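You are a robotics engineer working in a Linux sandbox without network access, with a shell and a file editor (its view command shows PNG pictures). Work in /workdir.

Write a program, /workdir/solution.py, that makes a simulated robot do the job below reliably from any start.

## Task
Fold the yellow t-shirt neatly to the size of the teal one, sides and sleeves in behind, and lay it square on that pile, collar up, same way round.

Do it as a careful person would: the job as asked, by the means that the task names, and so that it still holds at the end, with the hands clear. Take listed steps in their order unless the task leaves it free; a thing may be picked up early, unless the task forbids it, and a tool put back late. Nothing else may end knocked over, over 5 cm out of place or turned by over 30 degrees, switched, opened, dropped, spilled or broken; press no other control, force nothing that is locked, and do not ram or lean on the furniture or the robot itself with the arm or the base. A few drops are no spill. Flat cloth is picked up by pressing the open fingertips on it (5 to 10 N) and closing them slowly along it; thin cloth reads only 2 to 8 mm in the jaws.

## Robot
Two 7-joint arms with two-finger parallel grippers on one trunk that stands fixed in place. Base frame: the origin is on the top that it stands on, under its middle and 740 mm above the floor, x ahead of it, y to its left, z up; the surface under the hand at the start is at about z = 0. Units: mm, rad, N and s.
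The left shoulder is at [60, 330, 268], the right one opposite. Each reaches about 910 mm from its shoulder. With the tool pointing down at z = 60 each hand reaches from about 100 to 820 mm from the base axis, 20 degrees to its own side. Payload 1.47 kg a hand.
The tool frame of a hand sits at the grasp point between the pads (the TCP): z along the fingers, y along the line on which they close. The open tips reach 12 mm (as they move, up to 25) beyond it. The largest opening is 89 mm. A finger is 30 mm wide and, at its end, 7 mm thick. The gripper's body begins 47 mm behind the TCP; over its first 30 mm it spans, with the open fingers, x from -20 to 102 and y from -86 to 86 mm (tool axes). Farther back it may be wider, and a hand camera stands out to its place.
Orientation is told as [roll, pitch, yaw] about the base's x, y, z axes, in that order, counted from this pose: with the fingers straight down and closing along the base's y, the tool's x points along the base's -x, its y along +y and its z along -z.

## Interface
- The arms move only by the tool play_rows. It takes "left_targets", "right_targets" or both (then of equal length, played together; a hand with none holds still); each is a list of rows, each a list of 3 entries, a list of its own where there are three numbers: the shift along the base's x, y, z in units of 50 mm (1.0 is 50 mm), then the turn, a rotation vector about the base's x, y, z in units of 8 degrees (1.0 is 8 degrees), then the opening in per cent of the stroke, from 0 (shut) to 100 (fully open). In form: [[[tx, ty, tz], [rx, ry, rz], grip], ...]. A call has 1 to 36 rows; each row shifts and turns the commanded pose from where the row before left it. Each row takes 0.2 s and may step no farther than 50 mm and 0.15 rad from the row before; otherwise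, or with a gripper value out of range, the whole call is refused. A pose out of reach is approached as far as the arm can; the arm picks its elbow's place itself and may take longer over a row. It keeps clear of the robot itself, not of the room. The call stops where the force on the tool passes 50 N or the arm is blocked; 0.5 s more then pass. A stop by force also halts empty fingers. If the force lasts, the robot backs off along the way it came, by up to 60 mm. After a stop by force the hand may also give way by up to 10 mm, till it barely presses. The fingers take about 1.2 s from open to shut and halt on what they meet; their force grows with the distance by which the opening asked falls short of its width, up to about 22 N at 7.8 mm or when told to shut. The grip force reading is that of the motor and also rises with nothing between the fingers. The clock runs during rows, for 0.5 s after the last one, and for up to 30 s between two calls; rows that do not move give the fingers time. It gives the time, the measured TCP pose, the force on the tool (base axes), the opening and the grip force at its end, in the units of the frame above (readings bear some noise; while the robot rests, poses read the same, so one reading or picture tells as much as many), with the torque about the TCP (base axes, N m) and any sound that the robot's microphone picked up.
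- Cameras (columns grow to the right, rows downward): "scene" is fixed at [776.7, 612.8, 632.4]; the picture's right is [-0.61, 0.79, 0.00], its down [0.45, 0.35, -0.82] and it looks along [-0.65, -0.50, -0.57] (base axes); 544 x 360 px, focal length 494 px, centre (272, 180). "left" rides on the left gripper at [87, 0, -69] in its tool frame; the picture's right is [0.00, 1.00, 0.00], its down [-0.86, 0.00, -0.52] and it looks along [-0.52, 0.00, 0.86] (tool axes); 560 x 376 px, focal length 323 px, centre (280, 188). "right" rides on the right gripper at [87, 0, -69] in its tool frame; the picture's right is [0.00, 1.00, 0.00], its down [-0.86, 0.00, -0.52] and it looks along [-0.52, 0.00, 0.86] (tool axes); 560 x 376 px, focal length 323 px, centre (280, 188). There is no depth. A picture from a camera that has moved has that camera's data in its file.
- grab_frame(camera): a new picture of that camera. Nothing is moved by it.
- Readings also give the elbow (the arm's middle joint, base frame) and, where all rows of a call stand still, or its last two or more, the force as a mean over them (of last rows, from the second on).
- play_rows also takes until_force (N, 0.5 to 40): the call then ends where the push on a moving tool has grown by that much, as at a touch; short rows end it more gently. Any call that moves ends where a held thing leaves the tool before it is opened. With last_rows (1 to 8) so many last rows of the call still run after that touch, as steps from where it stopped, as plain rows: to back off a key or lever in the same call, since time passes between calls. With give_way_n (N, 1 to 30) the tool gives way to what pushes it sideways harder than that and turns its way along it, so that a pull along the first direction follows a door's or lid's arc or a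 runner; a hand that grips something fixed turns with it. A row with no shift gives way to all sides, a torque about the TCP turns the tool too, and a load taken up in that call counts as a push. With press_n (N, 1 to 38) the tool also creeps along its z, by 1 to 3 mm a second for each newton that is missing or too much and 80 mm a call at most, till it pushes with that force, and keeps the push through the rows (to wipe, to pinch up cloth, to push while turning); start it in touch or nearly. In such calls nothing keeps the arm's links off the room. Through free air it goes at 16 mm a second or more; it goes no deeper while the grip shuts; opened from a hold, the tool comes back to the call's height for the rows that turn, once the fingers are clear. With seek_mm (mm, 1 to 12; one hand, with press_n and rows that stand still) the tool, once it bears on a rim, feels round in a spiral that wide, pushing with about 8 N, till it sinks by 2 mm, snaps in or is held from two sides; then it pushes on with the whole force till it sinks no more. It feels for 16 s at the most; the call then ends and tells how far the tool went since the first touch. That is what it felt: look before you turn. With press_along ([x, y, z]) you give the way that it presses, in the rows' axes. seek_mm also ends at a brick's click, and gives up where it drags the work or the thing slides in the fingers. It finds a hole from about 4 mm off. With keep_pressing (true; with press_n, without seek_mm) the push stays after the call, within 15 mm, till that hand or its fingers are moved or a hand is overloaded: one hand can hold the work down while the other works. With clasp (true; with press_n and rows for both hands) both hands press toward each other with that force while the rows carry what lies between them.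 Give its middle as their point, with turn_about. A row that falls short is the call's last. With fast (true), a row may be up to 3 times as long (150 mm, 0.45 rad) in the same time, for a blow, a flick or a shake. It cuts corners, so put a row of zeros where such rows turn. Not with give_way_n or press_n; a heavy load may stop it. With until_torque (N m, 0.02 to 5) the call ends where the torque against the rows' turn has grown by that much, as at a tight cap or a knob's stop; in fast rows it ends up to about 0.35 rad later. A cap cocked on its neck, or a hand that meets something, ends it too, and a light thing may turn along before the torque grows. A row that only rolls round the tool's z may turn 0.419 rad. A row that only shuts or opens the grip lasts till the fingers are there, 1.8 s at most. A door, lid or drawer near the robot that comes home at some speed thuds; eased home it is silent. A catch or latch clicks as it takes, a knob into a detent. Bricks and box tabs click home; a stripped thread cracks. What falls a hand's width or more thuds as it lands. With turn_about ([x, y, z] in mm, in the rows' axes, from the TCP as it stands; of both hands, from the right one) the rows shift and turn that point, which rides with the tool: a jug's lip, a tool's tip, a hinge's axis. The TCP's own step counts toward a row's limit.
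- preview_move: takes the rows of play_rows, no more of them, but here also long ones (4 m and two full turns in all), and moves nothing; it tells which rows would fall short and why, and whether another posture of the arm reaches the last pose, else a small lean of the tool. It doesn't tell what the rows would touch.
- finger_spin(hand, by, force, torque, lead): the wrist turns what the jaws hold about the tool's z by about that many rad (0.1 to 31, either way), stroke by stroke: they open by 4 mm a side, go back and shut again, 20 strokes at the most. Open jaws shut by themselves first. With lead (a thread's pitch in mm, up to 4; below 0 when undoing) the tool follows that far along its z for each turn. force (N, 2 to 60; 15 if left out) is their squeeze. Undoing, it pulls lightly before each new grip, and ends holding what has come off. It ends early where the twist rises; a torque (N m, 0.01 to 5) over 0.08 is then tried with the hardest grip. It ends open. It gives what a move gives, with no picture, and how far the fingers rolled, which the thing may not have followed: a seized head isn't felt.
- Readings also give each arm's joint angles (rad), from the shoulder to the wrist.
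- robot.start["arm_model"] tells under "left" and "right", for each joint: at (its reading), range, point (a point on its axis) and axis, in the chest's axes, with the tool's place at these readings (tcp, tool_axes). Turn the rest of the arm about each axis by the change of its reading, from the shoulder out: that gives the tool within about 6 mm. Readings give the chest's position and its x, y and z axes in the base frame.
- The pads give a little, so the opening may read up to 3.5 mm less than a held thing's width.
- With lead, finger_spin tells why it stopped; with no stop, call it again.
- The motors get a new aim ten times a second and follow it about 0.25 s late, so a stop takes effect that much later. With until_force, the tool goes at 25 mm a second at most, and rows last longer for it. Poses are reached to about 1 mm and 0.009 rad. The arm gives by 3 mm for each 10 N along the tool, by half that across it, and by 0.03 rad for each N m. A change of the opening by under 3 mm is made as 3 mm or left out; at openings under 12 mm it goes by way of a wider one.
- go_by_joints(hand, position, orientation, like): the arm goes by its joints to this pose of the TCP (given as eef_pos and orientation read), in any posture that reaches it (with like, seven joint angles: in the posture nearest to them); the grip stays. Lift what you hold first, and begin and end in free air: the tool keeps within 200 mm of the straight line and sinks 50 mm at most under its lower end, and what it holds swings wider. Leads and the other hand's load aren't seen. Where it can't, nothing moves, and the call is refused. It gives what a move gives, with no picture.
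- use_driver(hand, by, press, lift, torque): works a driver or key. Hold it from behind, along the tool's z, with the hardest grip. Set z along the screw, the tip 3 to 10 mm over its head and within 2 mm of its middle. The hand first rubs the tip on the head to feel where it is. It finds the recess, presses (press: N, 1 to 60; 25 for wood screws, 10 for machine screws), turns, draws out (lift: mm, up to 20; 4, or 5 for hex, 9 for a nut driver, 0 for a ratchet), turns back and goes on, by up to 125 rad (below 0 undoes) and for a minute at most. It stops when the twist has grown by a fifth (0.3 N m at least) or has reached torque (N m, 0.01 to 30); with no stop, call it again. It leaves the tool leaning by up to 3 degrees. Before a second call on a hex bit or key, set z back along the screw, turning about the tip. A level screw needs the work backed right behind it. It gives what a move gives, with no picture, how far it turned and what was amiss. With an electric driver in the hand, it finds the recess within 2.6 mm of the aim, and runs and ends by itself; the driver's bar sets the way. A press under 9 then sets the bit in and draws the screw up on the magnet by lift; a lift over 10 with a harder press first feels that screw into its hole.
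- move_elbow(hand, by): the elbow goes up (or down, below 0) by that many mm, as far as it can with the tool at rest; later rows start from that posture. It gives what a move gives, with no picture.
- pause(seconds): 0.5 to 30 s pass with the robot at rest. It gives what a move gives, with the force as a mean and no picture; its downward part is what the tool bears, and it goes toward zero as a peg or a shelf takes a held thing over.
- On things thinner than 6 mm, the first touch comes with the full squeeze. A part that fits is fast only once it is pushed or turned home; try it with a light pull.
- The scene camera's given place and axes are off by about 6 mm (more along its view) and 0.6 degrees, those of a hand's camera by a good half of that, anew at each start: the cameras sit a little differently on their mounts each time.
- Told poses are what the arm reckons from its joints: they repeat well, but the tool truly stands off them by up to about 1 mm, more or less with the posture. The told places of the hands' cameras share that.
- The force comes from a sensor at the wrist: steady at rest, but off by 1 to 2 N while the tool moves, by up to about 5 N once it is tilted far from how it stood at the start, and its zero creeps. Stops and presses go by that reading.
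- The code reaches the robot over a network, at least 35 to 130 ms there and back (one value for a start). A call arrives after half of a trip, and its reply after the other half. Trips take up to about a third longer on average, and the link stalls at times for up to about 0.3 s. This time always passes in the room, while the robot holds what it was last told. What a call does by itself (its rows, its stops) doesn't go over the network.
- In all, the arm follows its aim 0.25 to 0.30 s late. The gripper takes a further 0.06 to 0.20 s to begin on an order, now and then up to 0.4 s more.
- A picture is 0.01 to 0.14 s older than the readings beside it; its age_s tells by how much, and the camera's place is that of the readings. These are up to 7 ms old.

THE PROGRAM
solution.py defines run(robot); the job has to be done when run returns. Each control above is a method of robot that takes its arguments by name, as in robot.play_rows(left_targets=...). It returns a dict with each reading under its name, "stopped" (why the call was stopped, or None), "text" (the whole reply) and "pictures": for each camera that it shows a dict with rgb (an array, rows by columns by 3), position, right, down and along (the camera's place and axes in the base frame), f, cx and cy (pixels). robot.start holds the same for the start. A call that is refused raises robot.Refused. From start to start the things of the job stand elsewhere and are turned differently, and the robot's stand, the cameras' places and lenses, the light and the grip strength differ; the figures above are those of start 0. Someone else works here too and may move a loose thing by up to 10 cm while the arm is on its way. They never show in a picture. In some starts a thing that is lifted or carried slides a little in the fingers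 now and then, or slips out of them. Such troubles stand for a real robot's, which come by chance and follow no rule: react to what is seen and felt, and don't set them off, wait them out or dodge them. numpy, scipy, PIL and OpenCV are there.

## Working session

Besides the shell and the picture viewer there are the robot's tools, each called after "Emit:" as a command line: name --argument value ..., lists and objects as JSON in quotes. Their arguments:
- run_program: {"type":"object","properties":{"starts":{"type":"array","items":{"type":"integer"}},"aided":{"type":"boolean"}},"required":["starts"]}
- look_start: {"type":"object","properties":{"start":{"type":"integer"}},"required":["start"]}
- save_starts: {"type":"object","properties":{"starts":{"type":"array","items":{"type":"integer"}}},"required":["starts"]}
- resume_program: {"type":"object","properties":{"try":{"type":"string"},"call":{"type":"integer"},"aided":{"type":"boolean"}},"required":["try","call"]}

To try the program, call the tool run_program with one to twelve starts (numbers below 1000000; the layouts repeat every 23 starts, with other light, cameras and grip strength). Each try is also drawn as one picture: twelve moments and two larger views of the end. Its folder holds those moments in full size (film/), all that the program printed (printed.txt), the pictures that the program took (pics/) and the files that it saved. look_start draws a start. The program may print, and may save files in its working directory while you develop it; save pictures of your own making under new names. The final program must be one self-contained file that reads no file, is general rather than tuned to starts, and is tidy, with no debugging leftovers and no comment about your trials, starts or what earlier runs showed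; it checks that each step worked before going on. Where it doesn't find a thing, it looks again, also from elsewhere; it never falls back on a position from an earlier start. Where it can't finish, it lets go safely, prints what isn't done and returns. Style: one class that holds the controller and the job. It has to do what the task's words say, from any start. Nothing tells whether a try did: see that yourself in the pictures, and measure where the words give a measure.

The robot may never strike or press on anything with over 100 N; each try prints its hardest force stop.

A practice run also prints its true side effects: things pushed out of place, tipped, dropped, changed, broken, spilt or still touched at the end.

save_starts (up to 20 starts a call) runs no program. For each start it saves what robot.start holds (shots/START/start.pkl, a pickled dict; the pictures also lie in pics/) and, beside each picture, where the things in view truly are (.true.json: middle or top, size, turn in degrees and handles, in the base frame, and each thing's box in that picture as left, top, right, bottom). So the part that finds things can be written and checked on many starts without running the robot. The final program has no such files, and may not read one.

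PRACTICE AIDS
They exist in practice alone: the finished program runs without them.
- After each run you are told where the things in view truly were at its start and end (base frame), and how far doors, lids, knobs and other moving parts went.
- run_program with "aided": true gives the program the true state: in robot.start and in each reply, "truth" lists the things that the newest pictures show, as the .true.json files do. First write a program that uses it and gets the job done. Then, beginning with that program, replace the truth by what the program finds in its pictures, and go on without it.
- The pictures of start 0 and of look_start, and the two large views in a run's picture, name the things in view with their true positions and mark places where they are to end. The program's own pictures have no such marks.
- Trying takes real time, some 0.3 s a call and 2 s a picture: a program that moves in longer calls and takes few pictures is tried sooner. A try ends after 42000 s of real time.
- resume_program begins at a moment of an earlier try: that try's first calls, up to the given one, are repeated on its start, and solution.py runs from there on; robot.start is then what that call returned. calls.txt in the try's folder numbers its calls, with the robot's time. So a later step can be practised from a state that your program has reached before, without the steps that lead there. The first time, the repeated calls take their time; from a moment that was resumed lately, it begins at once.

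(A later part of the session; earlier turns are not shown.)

```bash
cd /workdir; sed -n 700,1060p main.py
```

```text
        a, b = lay.world(160 - 325j), lay.world(-160 - 325j)
        return 2 * pinch_cost(self.by_pair((a, b)) - 10) + sum(0.5 * short(self.clear(lay.world(w)), 10) for w in (-160j, 160 - 160j, -160 - 160j, -325j))

    def folding_cost(self, shirt):
        """How badly a flat shirt would lie for folding."""
        rim = [shirt.world(w) for w in trace(PATTERN, 60.0)]
        cost = sum(0.5 * short(self.clear(z), 8) + 0.12 * short(self.on_table(z), 8) for z in rim)
        for side in (1, -1):
            moves = [[shirt.world(flank(w, side)) for w in pair] for pair in ((SLEEVE - 10, SLEEVE - 290), (HEM - 25j, HEM - 25j - 115))]
            cost += sum(pinch_cost(self.by_either(*move)) for move in moves)
            cost += 0.1 * np.minimum(short(self.by_pair(*zip(*moves))), 100)
        line = shirt.turn * np.sign(shirt.turn.imag + 1e-6)
        for v in (30, 230, HEM.imag - 10):
            left, right = (shirt.world(1j * v) + SIDE[h] * 74 * line for h in HANDS)
            cost += 2 * short(self.by_both(left, right), 12)
            cost += sum(200 * short(2.7 - np.abs(np.angle(SIDE[h] * line / (z - self.base[h])))) for h, z in zip(HANDS, (left, right)))
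        return cost + short(self.by_either(shirt.world(235j)), 15)

    def plan_lay(self, grasps, span, length, cost_of, sides=(1, -1)):
        """The best few ways to lay down the shirt when it hangs from two grasps.

        A lay's frame has the held ends at -span/2 and span/2 and the cloth at negative v; the left
        hand is at side * span/2.
        """
        plans, everywhere = [], self.placements()
        now = [self.jaw(grasps[h]) for h in HANDS]
        for side in sides:
            left, right = (everywhere.world(s * span / 2) for s in (side, -side))
            keep = np.nonzero(self.by_both(left, right) > -45)[0]
            lay, left, right = Frame(everywhere.origin[keep], everywhere.turn[keep]), left[keep], right[keep]
            cost = 3 * pinch_cost(self.by_both(left, right)) + cost_of(lay) + 0.02 * np.abs(lay.world(-0.5j * length) - 400)
            left, right = (z - 1j * lay.turn * (length + 20) for z in (left, right))
            cost += 2 * (short(self.reach("left", left, 790)) + short(self.reach("right", right, 790)))
            cost += sum(short(self.apart(*self.between(now, (left, right), share)), 50) for share in (0.35, 0.7, 1))
            cost += 4 * np.abs(np.angle((left - right) / (now[0] - now[1]))) + short(self.by_both(*now), 5)
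            plans += [Lay(cost[k], grasps, Frame(lay.origin[k], lay.turn[k]), side, span, length) for k in best_few(cost, lay, 3)]
        return sorted(plans, key=lambda plan: plan.cost)

    @staticmethod
    def between(start, end, share):
        """A pair of places part of the way from one pair to another."""
        middle = (sum(start) + (sum(end) - sum(start)) * share) / 2
        a, b = start[0] - start[1], end[0] - end[1]
        half = (np.abs(a) + (np.abs(b) - np.abs(a)) * share) / 2 * np.exp(1j * (np.angle(a) + (np.angle(b) - np.angle(a)) * share))
        return middle + half, middle - half

    def lay_out(self, plan, spare=0.0):
        """Lift the shirt by two places, pull the spare length out of it and lay it down; False if the arms cannot."""
        _, grasps, lay, side, span, length = plan
        way, line = 1j * lay.turn, side * lay.turn
        ends = lay.origin + line * (span - spare) / 2 * np.array([1, -1])
        for run_up in np.arange(length + 90, length - 40, -10):
            if min(self.reach(h, end - way * run_up, 780) for h, end in zip(HANDS, ends)) > 15:
                break
        now, paths, closings = [self.jaw(grasps[h]) for h in HANDS], {}, {}
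        lifts = [(self.between(now, ends - way * run_up, share), (length + 50) * rise)
                 for share, rise in ((0, 0.3), (0.35, 0.75), (0.7, 1), (1, 1))]
        for k, hand in enumerate(HANDS):
            touch = ends[k] - way * (run_up - 10)
            paths[hand] = [Pose(pair[k], height) for pair, height in lifts]
            paths[hand] += [Pose(touch, length - 20), Pose(touch + way * (length - 90), 70.0), Pose(ends[k] - way * 25, 22.0), Pose(ends[k], 7.0)]
            closings[hand] = [1j * (pair[0] - pair[1]) for pair, _ in lifts] + [way] * 2 + [way + SIDE[hand] * line] * 2
        paths = self.take(grasps, paths, closings, thickness=12, slack=1.5)[0]
        if not paths:
            return False
        if spare:
            self.move({h: path[:4] for h, path in paths.items()})
            self.move({h: [Pose(path[3].at + SIDE[h] * line * spare * 0.8)] for h, path in paths.items()}, until_force=2.5)
            gain = (abs(self.pose("left").at - self.pose("right").at) - (span - spare) - 8) / 2
            paths = {h: [p._replace(at=p.at + SIDE[h] * line * gain) for p in path[4:]] for h, path in paths.items()}
        self.move(paths)
        self.ends, self.spot = [self.pose(h).at for h in HANDS], lay.world(-0.5j * length)
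        self.release({h: way * 30 for h in HANDS})
        return True

    def pairings(self, pair):
        """The ways to give two grasps to the two hands that look possible."""
        ways = [dict(zip(HANDS, pair[::order])) for order in (1, -1)]
        return [grasps for grasps in ways if self.by_both(*(g.edge for g in grasps.values())) > -50]

    def lay_by_tips(self, pair, span, length, cost_of):
        plans = [plan for grasps in self.pairings(pair) for plan in self.plan_lay(grasps, span, length, cost_of)]
        return any(self.lay_out(plan, 40.0) for plan in sorted(plans, key=lambda plan: plan.cost)[:4])

    def landmark(self, frame, corner, ends):
        """A grasp at a corner of the pattern, if that corner shows or was let go last."""
        expected, rim = frame.world(corner), self.view.rim
        for end in ends:
            near = rim[np.abs(rim - end) < 75]
            if abs(end - expected) < 95 and len(near):
                out = unit(end - np.mean(ends)) + 0.6 * unit(expected - frame.world(230j))
                return self.tip_grasp(near[np.argmax(along(near, out))])
        for place, out, _ in sorted(corners(rim), key=lambda c: abs(c[0] - expected)):
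            if abs(place - expected) < 32 and self.on_table(place) > 8:
                return Grasp(place, out, *self.CORNER_GRASP)
        return None

    def front_shows(self, view, frame):
        w = frame.local(GRID[view.ink])
        return ((np.abs(w.real) < 90) & (np.abs(w.imag - 170) < 75)).sum() * CELL ** 2 > 250

    def lay_by_hem(self, hems, frame, front_up):
        """Lay the shirt out by its hem corners: face down for folding, or so that the hands can swap corners."""
        span, length = 2 * (HEM.real - 0.7 * (self.CORNER_GRASP[0] - FINGER)) + 4, HEM.imag - 15
        plans = []
        for grasps in self.pairings(hems):
            down = np.sign(along(grasps["left"].edge - grasps["right"].edge, frame.turn)) * (-1 if front_up else 1)
            flat = self.plan_lay(grasps, span, length, lambda lay: self.folding_cost(Frame(lay.world(-1j * length), lay.turn)))
            plans += [plan for plan in flat if plan.side == down]
            if min(plan.cost for plan in plans) > flat[0].cost + 50:
                for side in (1, -1):
                    swaps = self.plan_lay(grasps, span, length, lambda lay: self.swap_cost(lay, side), [side])
                    plans += [plan._replace(cost=plan.cost + flat[0].cost + 30) for plan in swaps]
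        return any(self.lay_out(plan) for plan in sorted(plans, key=lambda plan: plan.cost)[:5])

    def swap_cost(self, lay, side):
        body = [lay.world(u - 1j * v) for u in (-150, 0, 150) for v in (100, 250)]
        return 3 * short(self.by_both(lay.world(-side * 160), lay.world(side * 160)), 25) + \
            sum(0.2 * short(self.clear(z), 10) + 0.1 * short(self.on_table(z), 10) for z in body)

    def spread(self):
        """Take the shirt one step nearer to lying flat and face down, or find that it does."""
        view, ends, self.ends = self.view, self.ends, []
        if len(ends) == 1:
            rim = view.rim
            tail = rim[np.argmax(np.abs(rim - ends[0]))]
            head = rim[np.argmax(np.abs(rim - tail) - np.abs(rim - ends[0]) / 2)]
            pair, length = [self.tip_grasp(tail), self.tip_grasp(head)], abs(head - tail)
            self.draws += 1
            self.note("drawn", score=length, ends=[head, tail])
            if length > 490 - 25 * self.draws and self.lay_by_tips(pair, length - 40, 310.0, self.triangle_cost):
                self.draws = 0
            else:
                self.open_out(pair[:1])
            return
        score, frame, agree = self.recognise(view, ends)
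        known = score > 400
        hems, sleeves = ([known and self.landmark(frame, flank(w, s), ends) for s in (1, -1)] for w in (HEM, SLEEVE))
        front_up = known and self.front_shows(view, frame)
        flat = known and agree.mean() > 0.55 and abs(view.cloth.sum() / paint(frame.world(PATTERN)).sum() - 1) < 0.12
        self.note("spread", score=score, hems=[bool(g) for g in hems], sleeves=[bool(g) for g in sleeves], front=front_up, flat=flat, frame=frame, ends=ends)
        if flat and not front_up and all(sleeves):
            self.frame, self.folds = register(view.rim, PATTERN, frame)[0], []
        elif not (all(hems) and self.lay_by_hem(hems, frame, front_up) or
                  all(sleeves) and self.lay_by_tips(sleeves, 445.0, 330.0, self.hem_cost)):
            self.open_out([g for g in hems + sleeves if g])

    # ------------------------------------------------------------------ folding

    def flip(self, moves, level, thickness, arc, wipe):
        """Carry each grasp over in an arc so that its edge lands on a goal; False if the arms cannot."""
        for hands in sorted(itertools.permutations(HANDS, len(moves)),
                            key=lambda hs: -min(self.pinchable(h, z) for h, (g, goal) in zip(hs, moves) for z in (g.edge, goal))):
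            grasps, paths, tabs = {}, {}, {}
            for hand, (grasp, goal) in zip(hands, moves):
                start = self.jaw(grasp)
                way = unit(goal - start)
                end = goal - way * (grasp.depth - FINGER)
                roll = way * self.ROLL
                paths[hand] = [Pose(start + (end - start) * share, level + arc * abs(end - start) * rise, lean=roll * share if self.ROLL else None)
                               for share, rise in ((0.04, 0.3), (0.22, 0.8), (0.5, 1), (0.78, 0.75), (0.96, 0.25), (1, 0))]
                grasps[hand], tabs[hand] = grasp, way * (grasp.depth + 12) * wipe
            if len(moves) == 2 and min(self.apart(a.at, b.at) for a, b in zip(paths["left"], paths["right"])) < -25:
                continue
            paths, errors = self.take(grasps, paths, {h: [grasps[h].out] * 6 for h in hands}, thickness=thickness)
            if paths:
                self.move({h: [p._replace(at=p.at + errors[h]) for p in path] for h, path in paths.items()}, step=30.0)
                self.release(tabs)
                return True
        return False

    def outermost(self, side, low, high):
        """The point of the rim furthest out to one side between two levels of the shirt."""
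        w = self.frame.local(self.view.rim)
        w = w[(w.imag > low) & (w.imag < high)]
        if not len(w):
            raise Hitch("the shirt has lost its shape")
        return w[np.argmax(side * w.real)]

    def fold_side(self, side):
        frame, line = self.frame, self.size.real / 2 + self.ALLOW
        moves = []
        for low, high, crease, extra in ((40, 200, line, 8), (HEM.imag - 34, HEM.imag - 26, line, 0)):
            w = self.outermost(side, low, high)
            moves.append((Grasp(frame.world(w), side * frame.turn, self.SIDE_GRASP[0] + extra, self.SIDE_GRASP[1] + extra),
                          frame.world(2 * side * crease - w.conjugate())))
        if self.TOGETHER and self.flip(moves, 13.0, 6.0, self.ARC, self.WIPE):
            return
        if not self.flip(moves[:1], 13.0, 6.0, self.ARC, self.WIPE):
            raise Hitch("the sleeve cannot be reached")
        self.look(frame.world(220j))
        self.note("sleeve", frame=frame)
        w = self.outermost(side, HEM.imag - 40, HEM.imag - 30)
        if not self.flip([(moves[1][0]._replace(edge=frame.world(w)), moves[1][1])], 11.0, 6.0, self.ARC, self.WIPE):
            raise Hitch("the side cannot be reached")

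    def fold_half(self):
        """Fold the upper half over the lower one, which turns the front upwards."""
        frame, moves, end = self.frame, [], self.HALF_END
        w = frame.local(self.view.rim)
        crease = self.size.imag + end * self.HALF_ALLOW
        for side in (1, -1):
            u = self.outermost(side, *((40, 70) if end < 0 else (HEM.imag - 45, HEM.imag - 25))).real - 20 * side
            v = end * (end * w[np.abs(w.real - u) < 8].imag).max()
            moves.append((Grasp(frame.world(u + 1j * v), end * 1j * frame.turn, *self.HEM_GRASP), frame.world(u + 1j * (2 * crease - v))))
        middle = (moves[0][0]._replace(edge=(moves[0][0].edge + moves[1][0].edge) / 2), (moves[0][1] + moves[1][1]) / 2)
        if not (self.TWO_HALF and self.flip(moves, 20.0, 10.0, self.HALF_ARC, self.HALF_WIPE) or self.flip([middle], 20.0, 10.0, self.HALF_ARC, self.HALF_WIPE)):
            raise Hitch("the end of the shirt cannot be reached")
        if end < 0:
            self.frame = Frame(frame.world(2j * crease), -frame.turn)
        self.spot = self.frame.world(115j)

    def carry(self, goal, level, end, hands, over, source=0.0):
        """Lift the packet by its collar end (-1) or its fold (1) and lay it with its middle on a frame's origin.

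        With `over` it lands on its other face.  False if the arms cannot.
        """
        w = self.frame.local(self.view.rim)
        sides = [self.outermost(side, 70, 190).real for side in (1, -1)]
        middle, half = np.mean(sides), (sides[0] - sides[1]) / 2
        ends = {-1: w.imag.min(), 1: w[np.abs(w.real - middle) < 40].imag.max()}
        length, out, way = ends[1] - ends[-1], end * 1j * self.frame.turn, end * 1j * goal.turn
        depth, gap = self.PACKET_GRASP
        spread = np.array([1, -1]) * (half - 24)
        choices = [{h: 0.0} for h in sorted(HANDS, key=lambda h: -self.reach(h, goal.origin, 850))] if hands == 1 else \
            [dict(zip(HANDS, k * spread)) for k in (1, -1)]
        for offsets, long_way in itertools.product(choices, (0, 1)):
            grasps, paths, closings = {}, {}, {}
            swing = np.angle((-way if over else way) / out)
            swing -= long_way * np.sign(swing) * 2 * np.pi
            edges = {h: end * (end * w[np.abs(w.real - middle - u) < 12].imag).max() for h, u in offsets.items()}
            inset = min(end * v for v in edges.values()) - depth
            jaw = self.frame.world(middle + 1j * end * (inset + FINGER))
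            hang = inset + FINGER - end * ends[-end]
            finish = goal.origin + way * (hang - length / 2 + self.OVERSHOOT)
            start, top = finish - way * (hang + self.DRAG), hang + 25 + max(level, source, PILE_TOP)
            for hand, u in offsets.items():
                grasps[hand] = Grasp(self.frame.world(middle + u + 1j * edges[hand]), out, end * edges[hand] - inset, gap + end * edges[hand] - inset - depth)
                pivot = self.base[hand] if hands == 1 else -300.0
                a, b = jaw - out * self.PEEL - pivot, start - pivot
                path = [Pose(jaw - out * 15, source + 60.0), Pose(a + pivot, source + hang - 10)]
                path += [Pose(pivot + np.interp(s, (0, 1), np.abs([a, b])) * np.exp(1j * np.interp(s, (0, 1), np.angle([a, b]))), top) for s in (0.25, 0.5, 0.75, 1)]
                path += [Pose(start + way * 8, level + hang - 5), Pose(finish - way * (30 + self.DRAG), level + self.DROP + 50), Pose(finish - way * 8, level + self.DROP + 12), Pose(finish, level + self.DROP)]
                turns = np.exp(1j * swing * np.array([0, 0, 0.25, 0.5, 0.75, 1, 1, 1, 1, 1]))
                leans = -out * turns * self.LEAN * np.array([0.3, 1, 1, 1, 1, 1, 1, 0.9, 0.8, 0.8]) * np.where((np.arange(10) > 3) & over, -1, 1)
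                paths[hand] = [p._replace(at=p.at + u * self.frame.turn * t, lean=lean if self.LEAN else None) for p, t, lean in zip(path, turns, leans)]
                closings[hand] = list(out * turns)
            if hands == 2 and min(self.apart(a.at, b.at) for a, b in zip(paths["left"], paths["right"])) < -25:
                continue
            paths = self.take(grasps, paths, closings, source, thickness=22)[0]
            if paths:
                self.move({h: path[:6] for h, path in paths.items()}, step=35.0, dwell=3)
                self.move({h: path[6:] for h, path in paths.items()}, step=25.0)
                self.release({h: way * (depth + 10) * self.PACKET_WIPE for h in paths})
                self.spot, self.frame = goal.origin, Frame(goal.world(-0.5j * length), goal.turn)
                return True
        return False

    def stack(self):
        if not any(self.carry(self.pile, PILE_TOP, self.END, hands, self.HALF_END > 0) for hands in self.STACK):
            raise Hitch("the pile cannot be reached")

    # ------------------------------------------------------------------ the job

    def shape(self, folds):
        """Outline of the shirt after the given folds: 1 and -1 for its sides, 0 for its lower half."""
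        edge = self.size.real / 2
        folded = np.r_[HALF[:3], edge + 27j, edge + 1j * (self.size.imag if 0 in folds else HEM.imag)]
        right, left = (folded if side in folds else HALF for side in (1, -1))
        return np.r_[right, -left[:0:-1].conj()]

    def match(self, folds):
        """Fit the outline due after the given folds to the shirt; gives the frame and the worst misfit."""
        shape, rim = self.shape(folds), self.view.rim
        shift = GRID[self.view.cloth].mean() - GRID[paint(self.frame.world(shape))].mean()
        fits = []
        for twist in np.exp(1j * np.array([0, -0.3, 0.3])):
            middle = self.frame.world(shape.mean()) + shift
            frame = register(rim, shape, Frame(middle - self.frame.turn * twist * shape.mean(), self.frame.turn * twist), (40, 30, 20, 16, 14, 14))[0]
            due = frame.world(trace(shape, 4.0))
            due = due[self.on_table(due) > 8]
            fits.append((max(cKDTree(xy(a)).query(xy(b))[0].max() for a, b in ((due, rim[self.on_table(rim) > 14]), (rim, due))), frame))
        return min(fits, key=lambda fit: fit[0])

    def note(self, what, **facts):
        pass

    def step(self):
        """Look at the shirt and do the next thing that it needs; True once the job is done."""
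        if self.pile is None or self.spot is None:
            self.survey()
        elif self.spot != self.pile.origin:
            self.find_pile(self.pile.origin)
        on_pile = self.spot == self.pile.origin
        view = self.look(self.spot, PILE_TOP + 10, 380.0) if on_pile else self.look(self.spot)
        if view.rim is None:
            self.spot = None
            raise Hitch("the shirt is not where it was")
        if on_pile:
            w = self.pile.local(view.rim)
            self.note("pile", low=xy(w).min(0) + xy(self.size) / 2, high=xy(w).max(0) - xy(self.size) / 2, frame=self.pile)
            return True
        self.spot = GRID[view.cloth].mean()
        if self.folds:
            fits = [(*self.match(folds), folds) for folds in (self.folds, self.folds[:-1])]
            misfit, self.frame, self.folds = min(fits, key=lambda fit: fit[0])
            self.note("fold", folds=self.folds, misfit=misfit, frame=self.frame, box=np.ptp(xy(self.frame.local(view.rim)), axis=0))
            if misfit > self.MISFIT:
                self.folds = None
        if not self.folds:
            self.folds = None
            self.spread()
        if self.folds is None:
            return False
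        if 0 in self.folds:
            self.stack()
        elif len(self.folds) == 2:
            self.folds.append(0)
            self.fold_half()
        else:
            self.folds.append(-self.folds[0] if self.folds else 1)
            self.fold_side(self.folds[-1])
        return False

    def run(self):
        for _ in range(self.STEPS):
            try:
                if self.step():
                    self.park()
                    print("The yellow shirt lies folded on the pile.")
                    return
            except Hitch as hitch:
                print(f"Trying again: {hitch}.")
                self.note("hitch " + str(hitch))
                self.let_go()
        print("Not done: the yellow shirt does not lie folded on the pile.")


def run(robot):
    ShirtFolder(robot).run()
```

```bash
cd /workdir; cat devtail.py; cat m.sh mm.sh ed.py; ls sim; wc -l sim/*
```

```text
# ---------------------------------------------------------------- development only
import os, sys, time, traceback
VARIANT = {}


class Spy:
    def __init__(self, robot, log):
        self.robot, self.log, self.start, self.Refused, self.t0, self.truth, self.n = robot, log, robot.start, robot.Refused, time.time(), None, 0

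    def __getattr__(self, name):
        def call(**kw):
            self.n += 1
            who = "/".join(f.name for f in traceback.extract_stack()[-7:-1] if f.name not in ("run", "play", "move", "<module>", "_one", "<dictcomp>", "<listcomp>"))[-50:]
            try:
                r = getattr(self.robot, name)(**kw)
            except self.Refused as e:
                self.log(f"  #{self.n} {name} {who} REFUSED {e}")
                raise
            for t in r.get("truth") or []:
                if "yellow" in t["name"]:
                    self.truth = {k: v for k, v in t.items() if k not in ("box", "name")}
            if name == "preview_move":
                if "fall short" in r["text"]:
                    self.log(f"  #{self.n} preview {who}: {r['text'][:200]}")
            elif name != "grab_frame":
                rows = len(kw.get("left_targets") or kw.get("right_targets") or [])
                hands = [h for h in HANDS if h + "_targets" in kw]
                self.log(f"  #{self.n} [{time.time() - self.t0:.0f}|{r['time']:.1f}] {who} n={rows} " + " ".join(
                    f"{h[0].upper()}{np.round(r[h + '_eef_pos']).astype(int).tolist()} F{np.round(r[h + '_contact_force']).astype(int).tolist()} w{r[h + '_gripper_width']}/{r[h + '_grasp_force']:.0f}" for h in hands)
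                    + (" STOP " + r["stopped"][:110] if r["stopped"] else ""))
            return r
        return call


class Dev(ShirtFolder):
    count = 0
    CAP = 10800
    shots = []

    def picture(self, hand, level=0.0):
        self.last = super().picture(hand, level)
        return self.last

    def interpret(self, pictures):
        view = super().interpret(pictures)
        self.shots = [(v, p) for v, p in self.shots if v is self.view] + [(view, pictures)]
        return view

    def snap(self, tag):
        shot = self.robot.grab_frame(camera="scene")["pictures"]["scene"]
        cv2.imwrite(f"scene{self.robot.n:03d}_{tag}.jpg", np.asarray(shot["rgb"], np.uint8)[..., ::-1], [1, 92])

    def move(self, paths, *a, **k):
        if time.time() - self.robot.t0 > self.CAP:
            raise TimeoutError
        super().move(paths, *a, **k)
        if self.holding:
            self.snap("held")

    def release(self, tabs):
        super().release(tabs)
        self.snap("free")

    def carry(self, *a, **k):
        done = super().carry(*a, **k)
        self.log(f"  carry {a[1:]} {done}")
        return done

    def sight(self, hand, spot, level):
        e = super().sight(hand, spot, level)
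        self.log(f"  sight {hand} {np.round(spot)} {e}")
        return e

    def find_pile(self, at):
        super().find_pile(at)
        self.log(f"  pile {np.round(self.pile.origin)} yaw {np.degrees(np.angle(-self.pile.turn)):.0f} size {np.round(self.size)} edges {[(round(np.degrees(np.angle(n))), d) for n, d in self.edges]}")

    def lay_out(self, p, *a):
        self.log(f"  plan span {p.span:.0f} cost {p.cost:.0f} at {p.frame.origin} way {np.degrees(np.angle(1j * p.frame.turn)):.0f} side {p.side}")
        return super().lay_out(p, *a)

    def note(self, what, **facts):
        self.count += 1
        frame = facts.pop("frame", None)
        self.log(f"NOTE {self.count} {what} " + " ".join(f"{k}={np.round(np.array(v) * 1.0, 2).tolist() if v is not None and not isinstance(v, str) else v}" for k, v in facts.items())
                 + (f" at {np.round(frame.origin)} {np.degrees(np.angle(1j * frame.turn)):.0f}" if frame else "") + (f"\n  truth {self.robot.truth}" if self.robot.truth else ""))
        view = self.view
        if view is None or view.rim is None:
            return
        self.pictures = next(p for v, p in self.shots if v is view)
        im = (sum(p[0] * p[1][..., None] for p in self.pictures) / np.maximum(sum(1 * p[1] for p in self.pictures), 1)[..., None]).clip(0, 255).astype(np.uint8)
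        np.savez_compressed(f"view{self.count:02d}.npz", rgb=im * morph(view.cloth, cv2.MORPH_DILATE, 80)[..., None], seen=view.seen, cloth=view.cloth, ink=view.ink, rim=view.rim, ends=np.array(facts.get("ends") or []),
                            edges=np.array(self.edges), pile=np.array([*self.pile, self.size]))
        r, c = cells(view.rim.mean())
        im = cv2.resize(im, None, fx=2, fy=2, interpolation=cv2.INTER_CUBIC)
        def dots(z, colour, size=0):
            for i, j in zip(*cells(z)):
                cv2.circle(im, (2 * int(j), 2 * int(i)), size, colour, -1)
        dots(view.rim, (255, 255, 255))
        if frame and what != "pile":
            dots(frame.world(trace(PATTERN, 8.0)), (0, 0, 255), 1)
        if facts.get("ends"):
            dots(np.array(facts["ends"]), (255, 0, 255), 4)
        im = np.pad(im, ((320, 320), (320, 320), (0, 0)))[2 * r:2 * r + 640, 2 * c:2 * c + 640].copy()
        cv2.putText(im, f"{self.count} {what} {facts.get('score', 0):.0f}", (5, 25), 0, 0.9, (255, 0, 0), 2)
        cv2.imwrite(f"note{self.count:02d}.png", im[..., ::-1])


def run(robot):
    file = open("log.txt", "w")
    log = lambda *a: print(*a, file=file, flush=True)
    job = Dev(Spy(robot, log))
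    job.log = log
    start = int(os.getcwd().split("start")[-1].split("_")[0])
    for k, v in VARIANT.get(start, VARIANT.get("all", {})).items():
        setattr(job, k, v)
        log("variant", k, v)
    try:
        if getattr(job, "SCAN", None):
            job.park()
            for centre in job.SCAN:
                for angle in (0, 30, -30, 55, -55):
                    line, out = 1j * np.exp(1j * np.radians(angle)), []
                    for flips in ((0, 0), (1, 1)):
                        best = None
                        for s in (200, 170, 150, 135, 120, 105):
                            goals = {h: Pose(centre + SIDE[h] * line * s / 2, 30.0, nearest(np.angle(SIDE[h] * line) + f * np.pi, job.bearing(h, centre)), None, 40.0) for h, f in zip(HANDS, flips)}
                            if not job.approach(goals):
                                break
                            best = s
                        out.append(best)
                    log("SCAN", centre, angle, out, [round(float(job.apart(centre + line * s / 2, centre - line * s / 2))) for s in (out[0] or 0,)])
        job.run()
    except Exception as e:
        log(traceback.format_exc())
        job.note("end")
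        print("EXC", repr(e)[:100])
#!/bin/bash
export OMP_NUM_THREADS=1 OPENBLAS_NUM_THREADS=1
cat /workdir/main.py /workdir/devtail.py > /workdir/dev.py; cd /workdir/sim && python3 mock.py "$@"
#!/bin/bash
# mm.sh "[starts]" "kw" : mock run with a time limit
timeout 560 /workdir/m.sh "$1" "film=False,$2" 2>&1 | cut -c1-330
class Ed:
    def __init__(s, f='/workdir/main.py'): s.f=f; s.s=open(f).read()
    def sub(s,a,b):
        assert a in s.s, a
        s.s=s.s.replace(a,b)
    def block(s,a,b,new):
        i=s.s.index(a); j=s.s.index(b,i); s.s=s.s[:i]+new+s.s[j:]
    def save(s): open(s.f,'w').write(s.s)
cloth.py
jit.py
mock.py
  357 sim/cloth.py
  180 sim/jit.py
  286 sim/mock.py
  823 total
```

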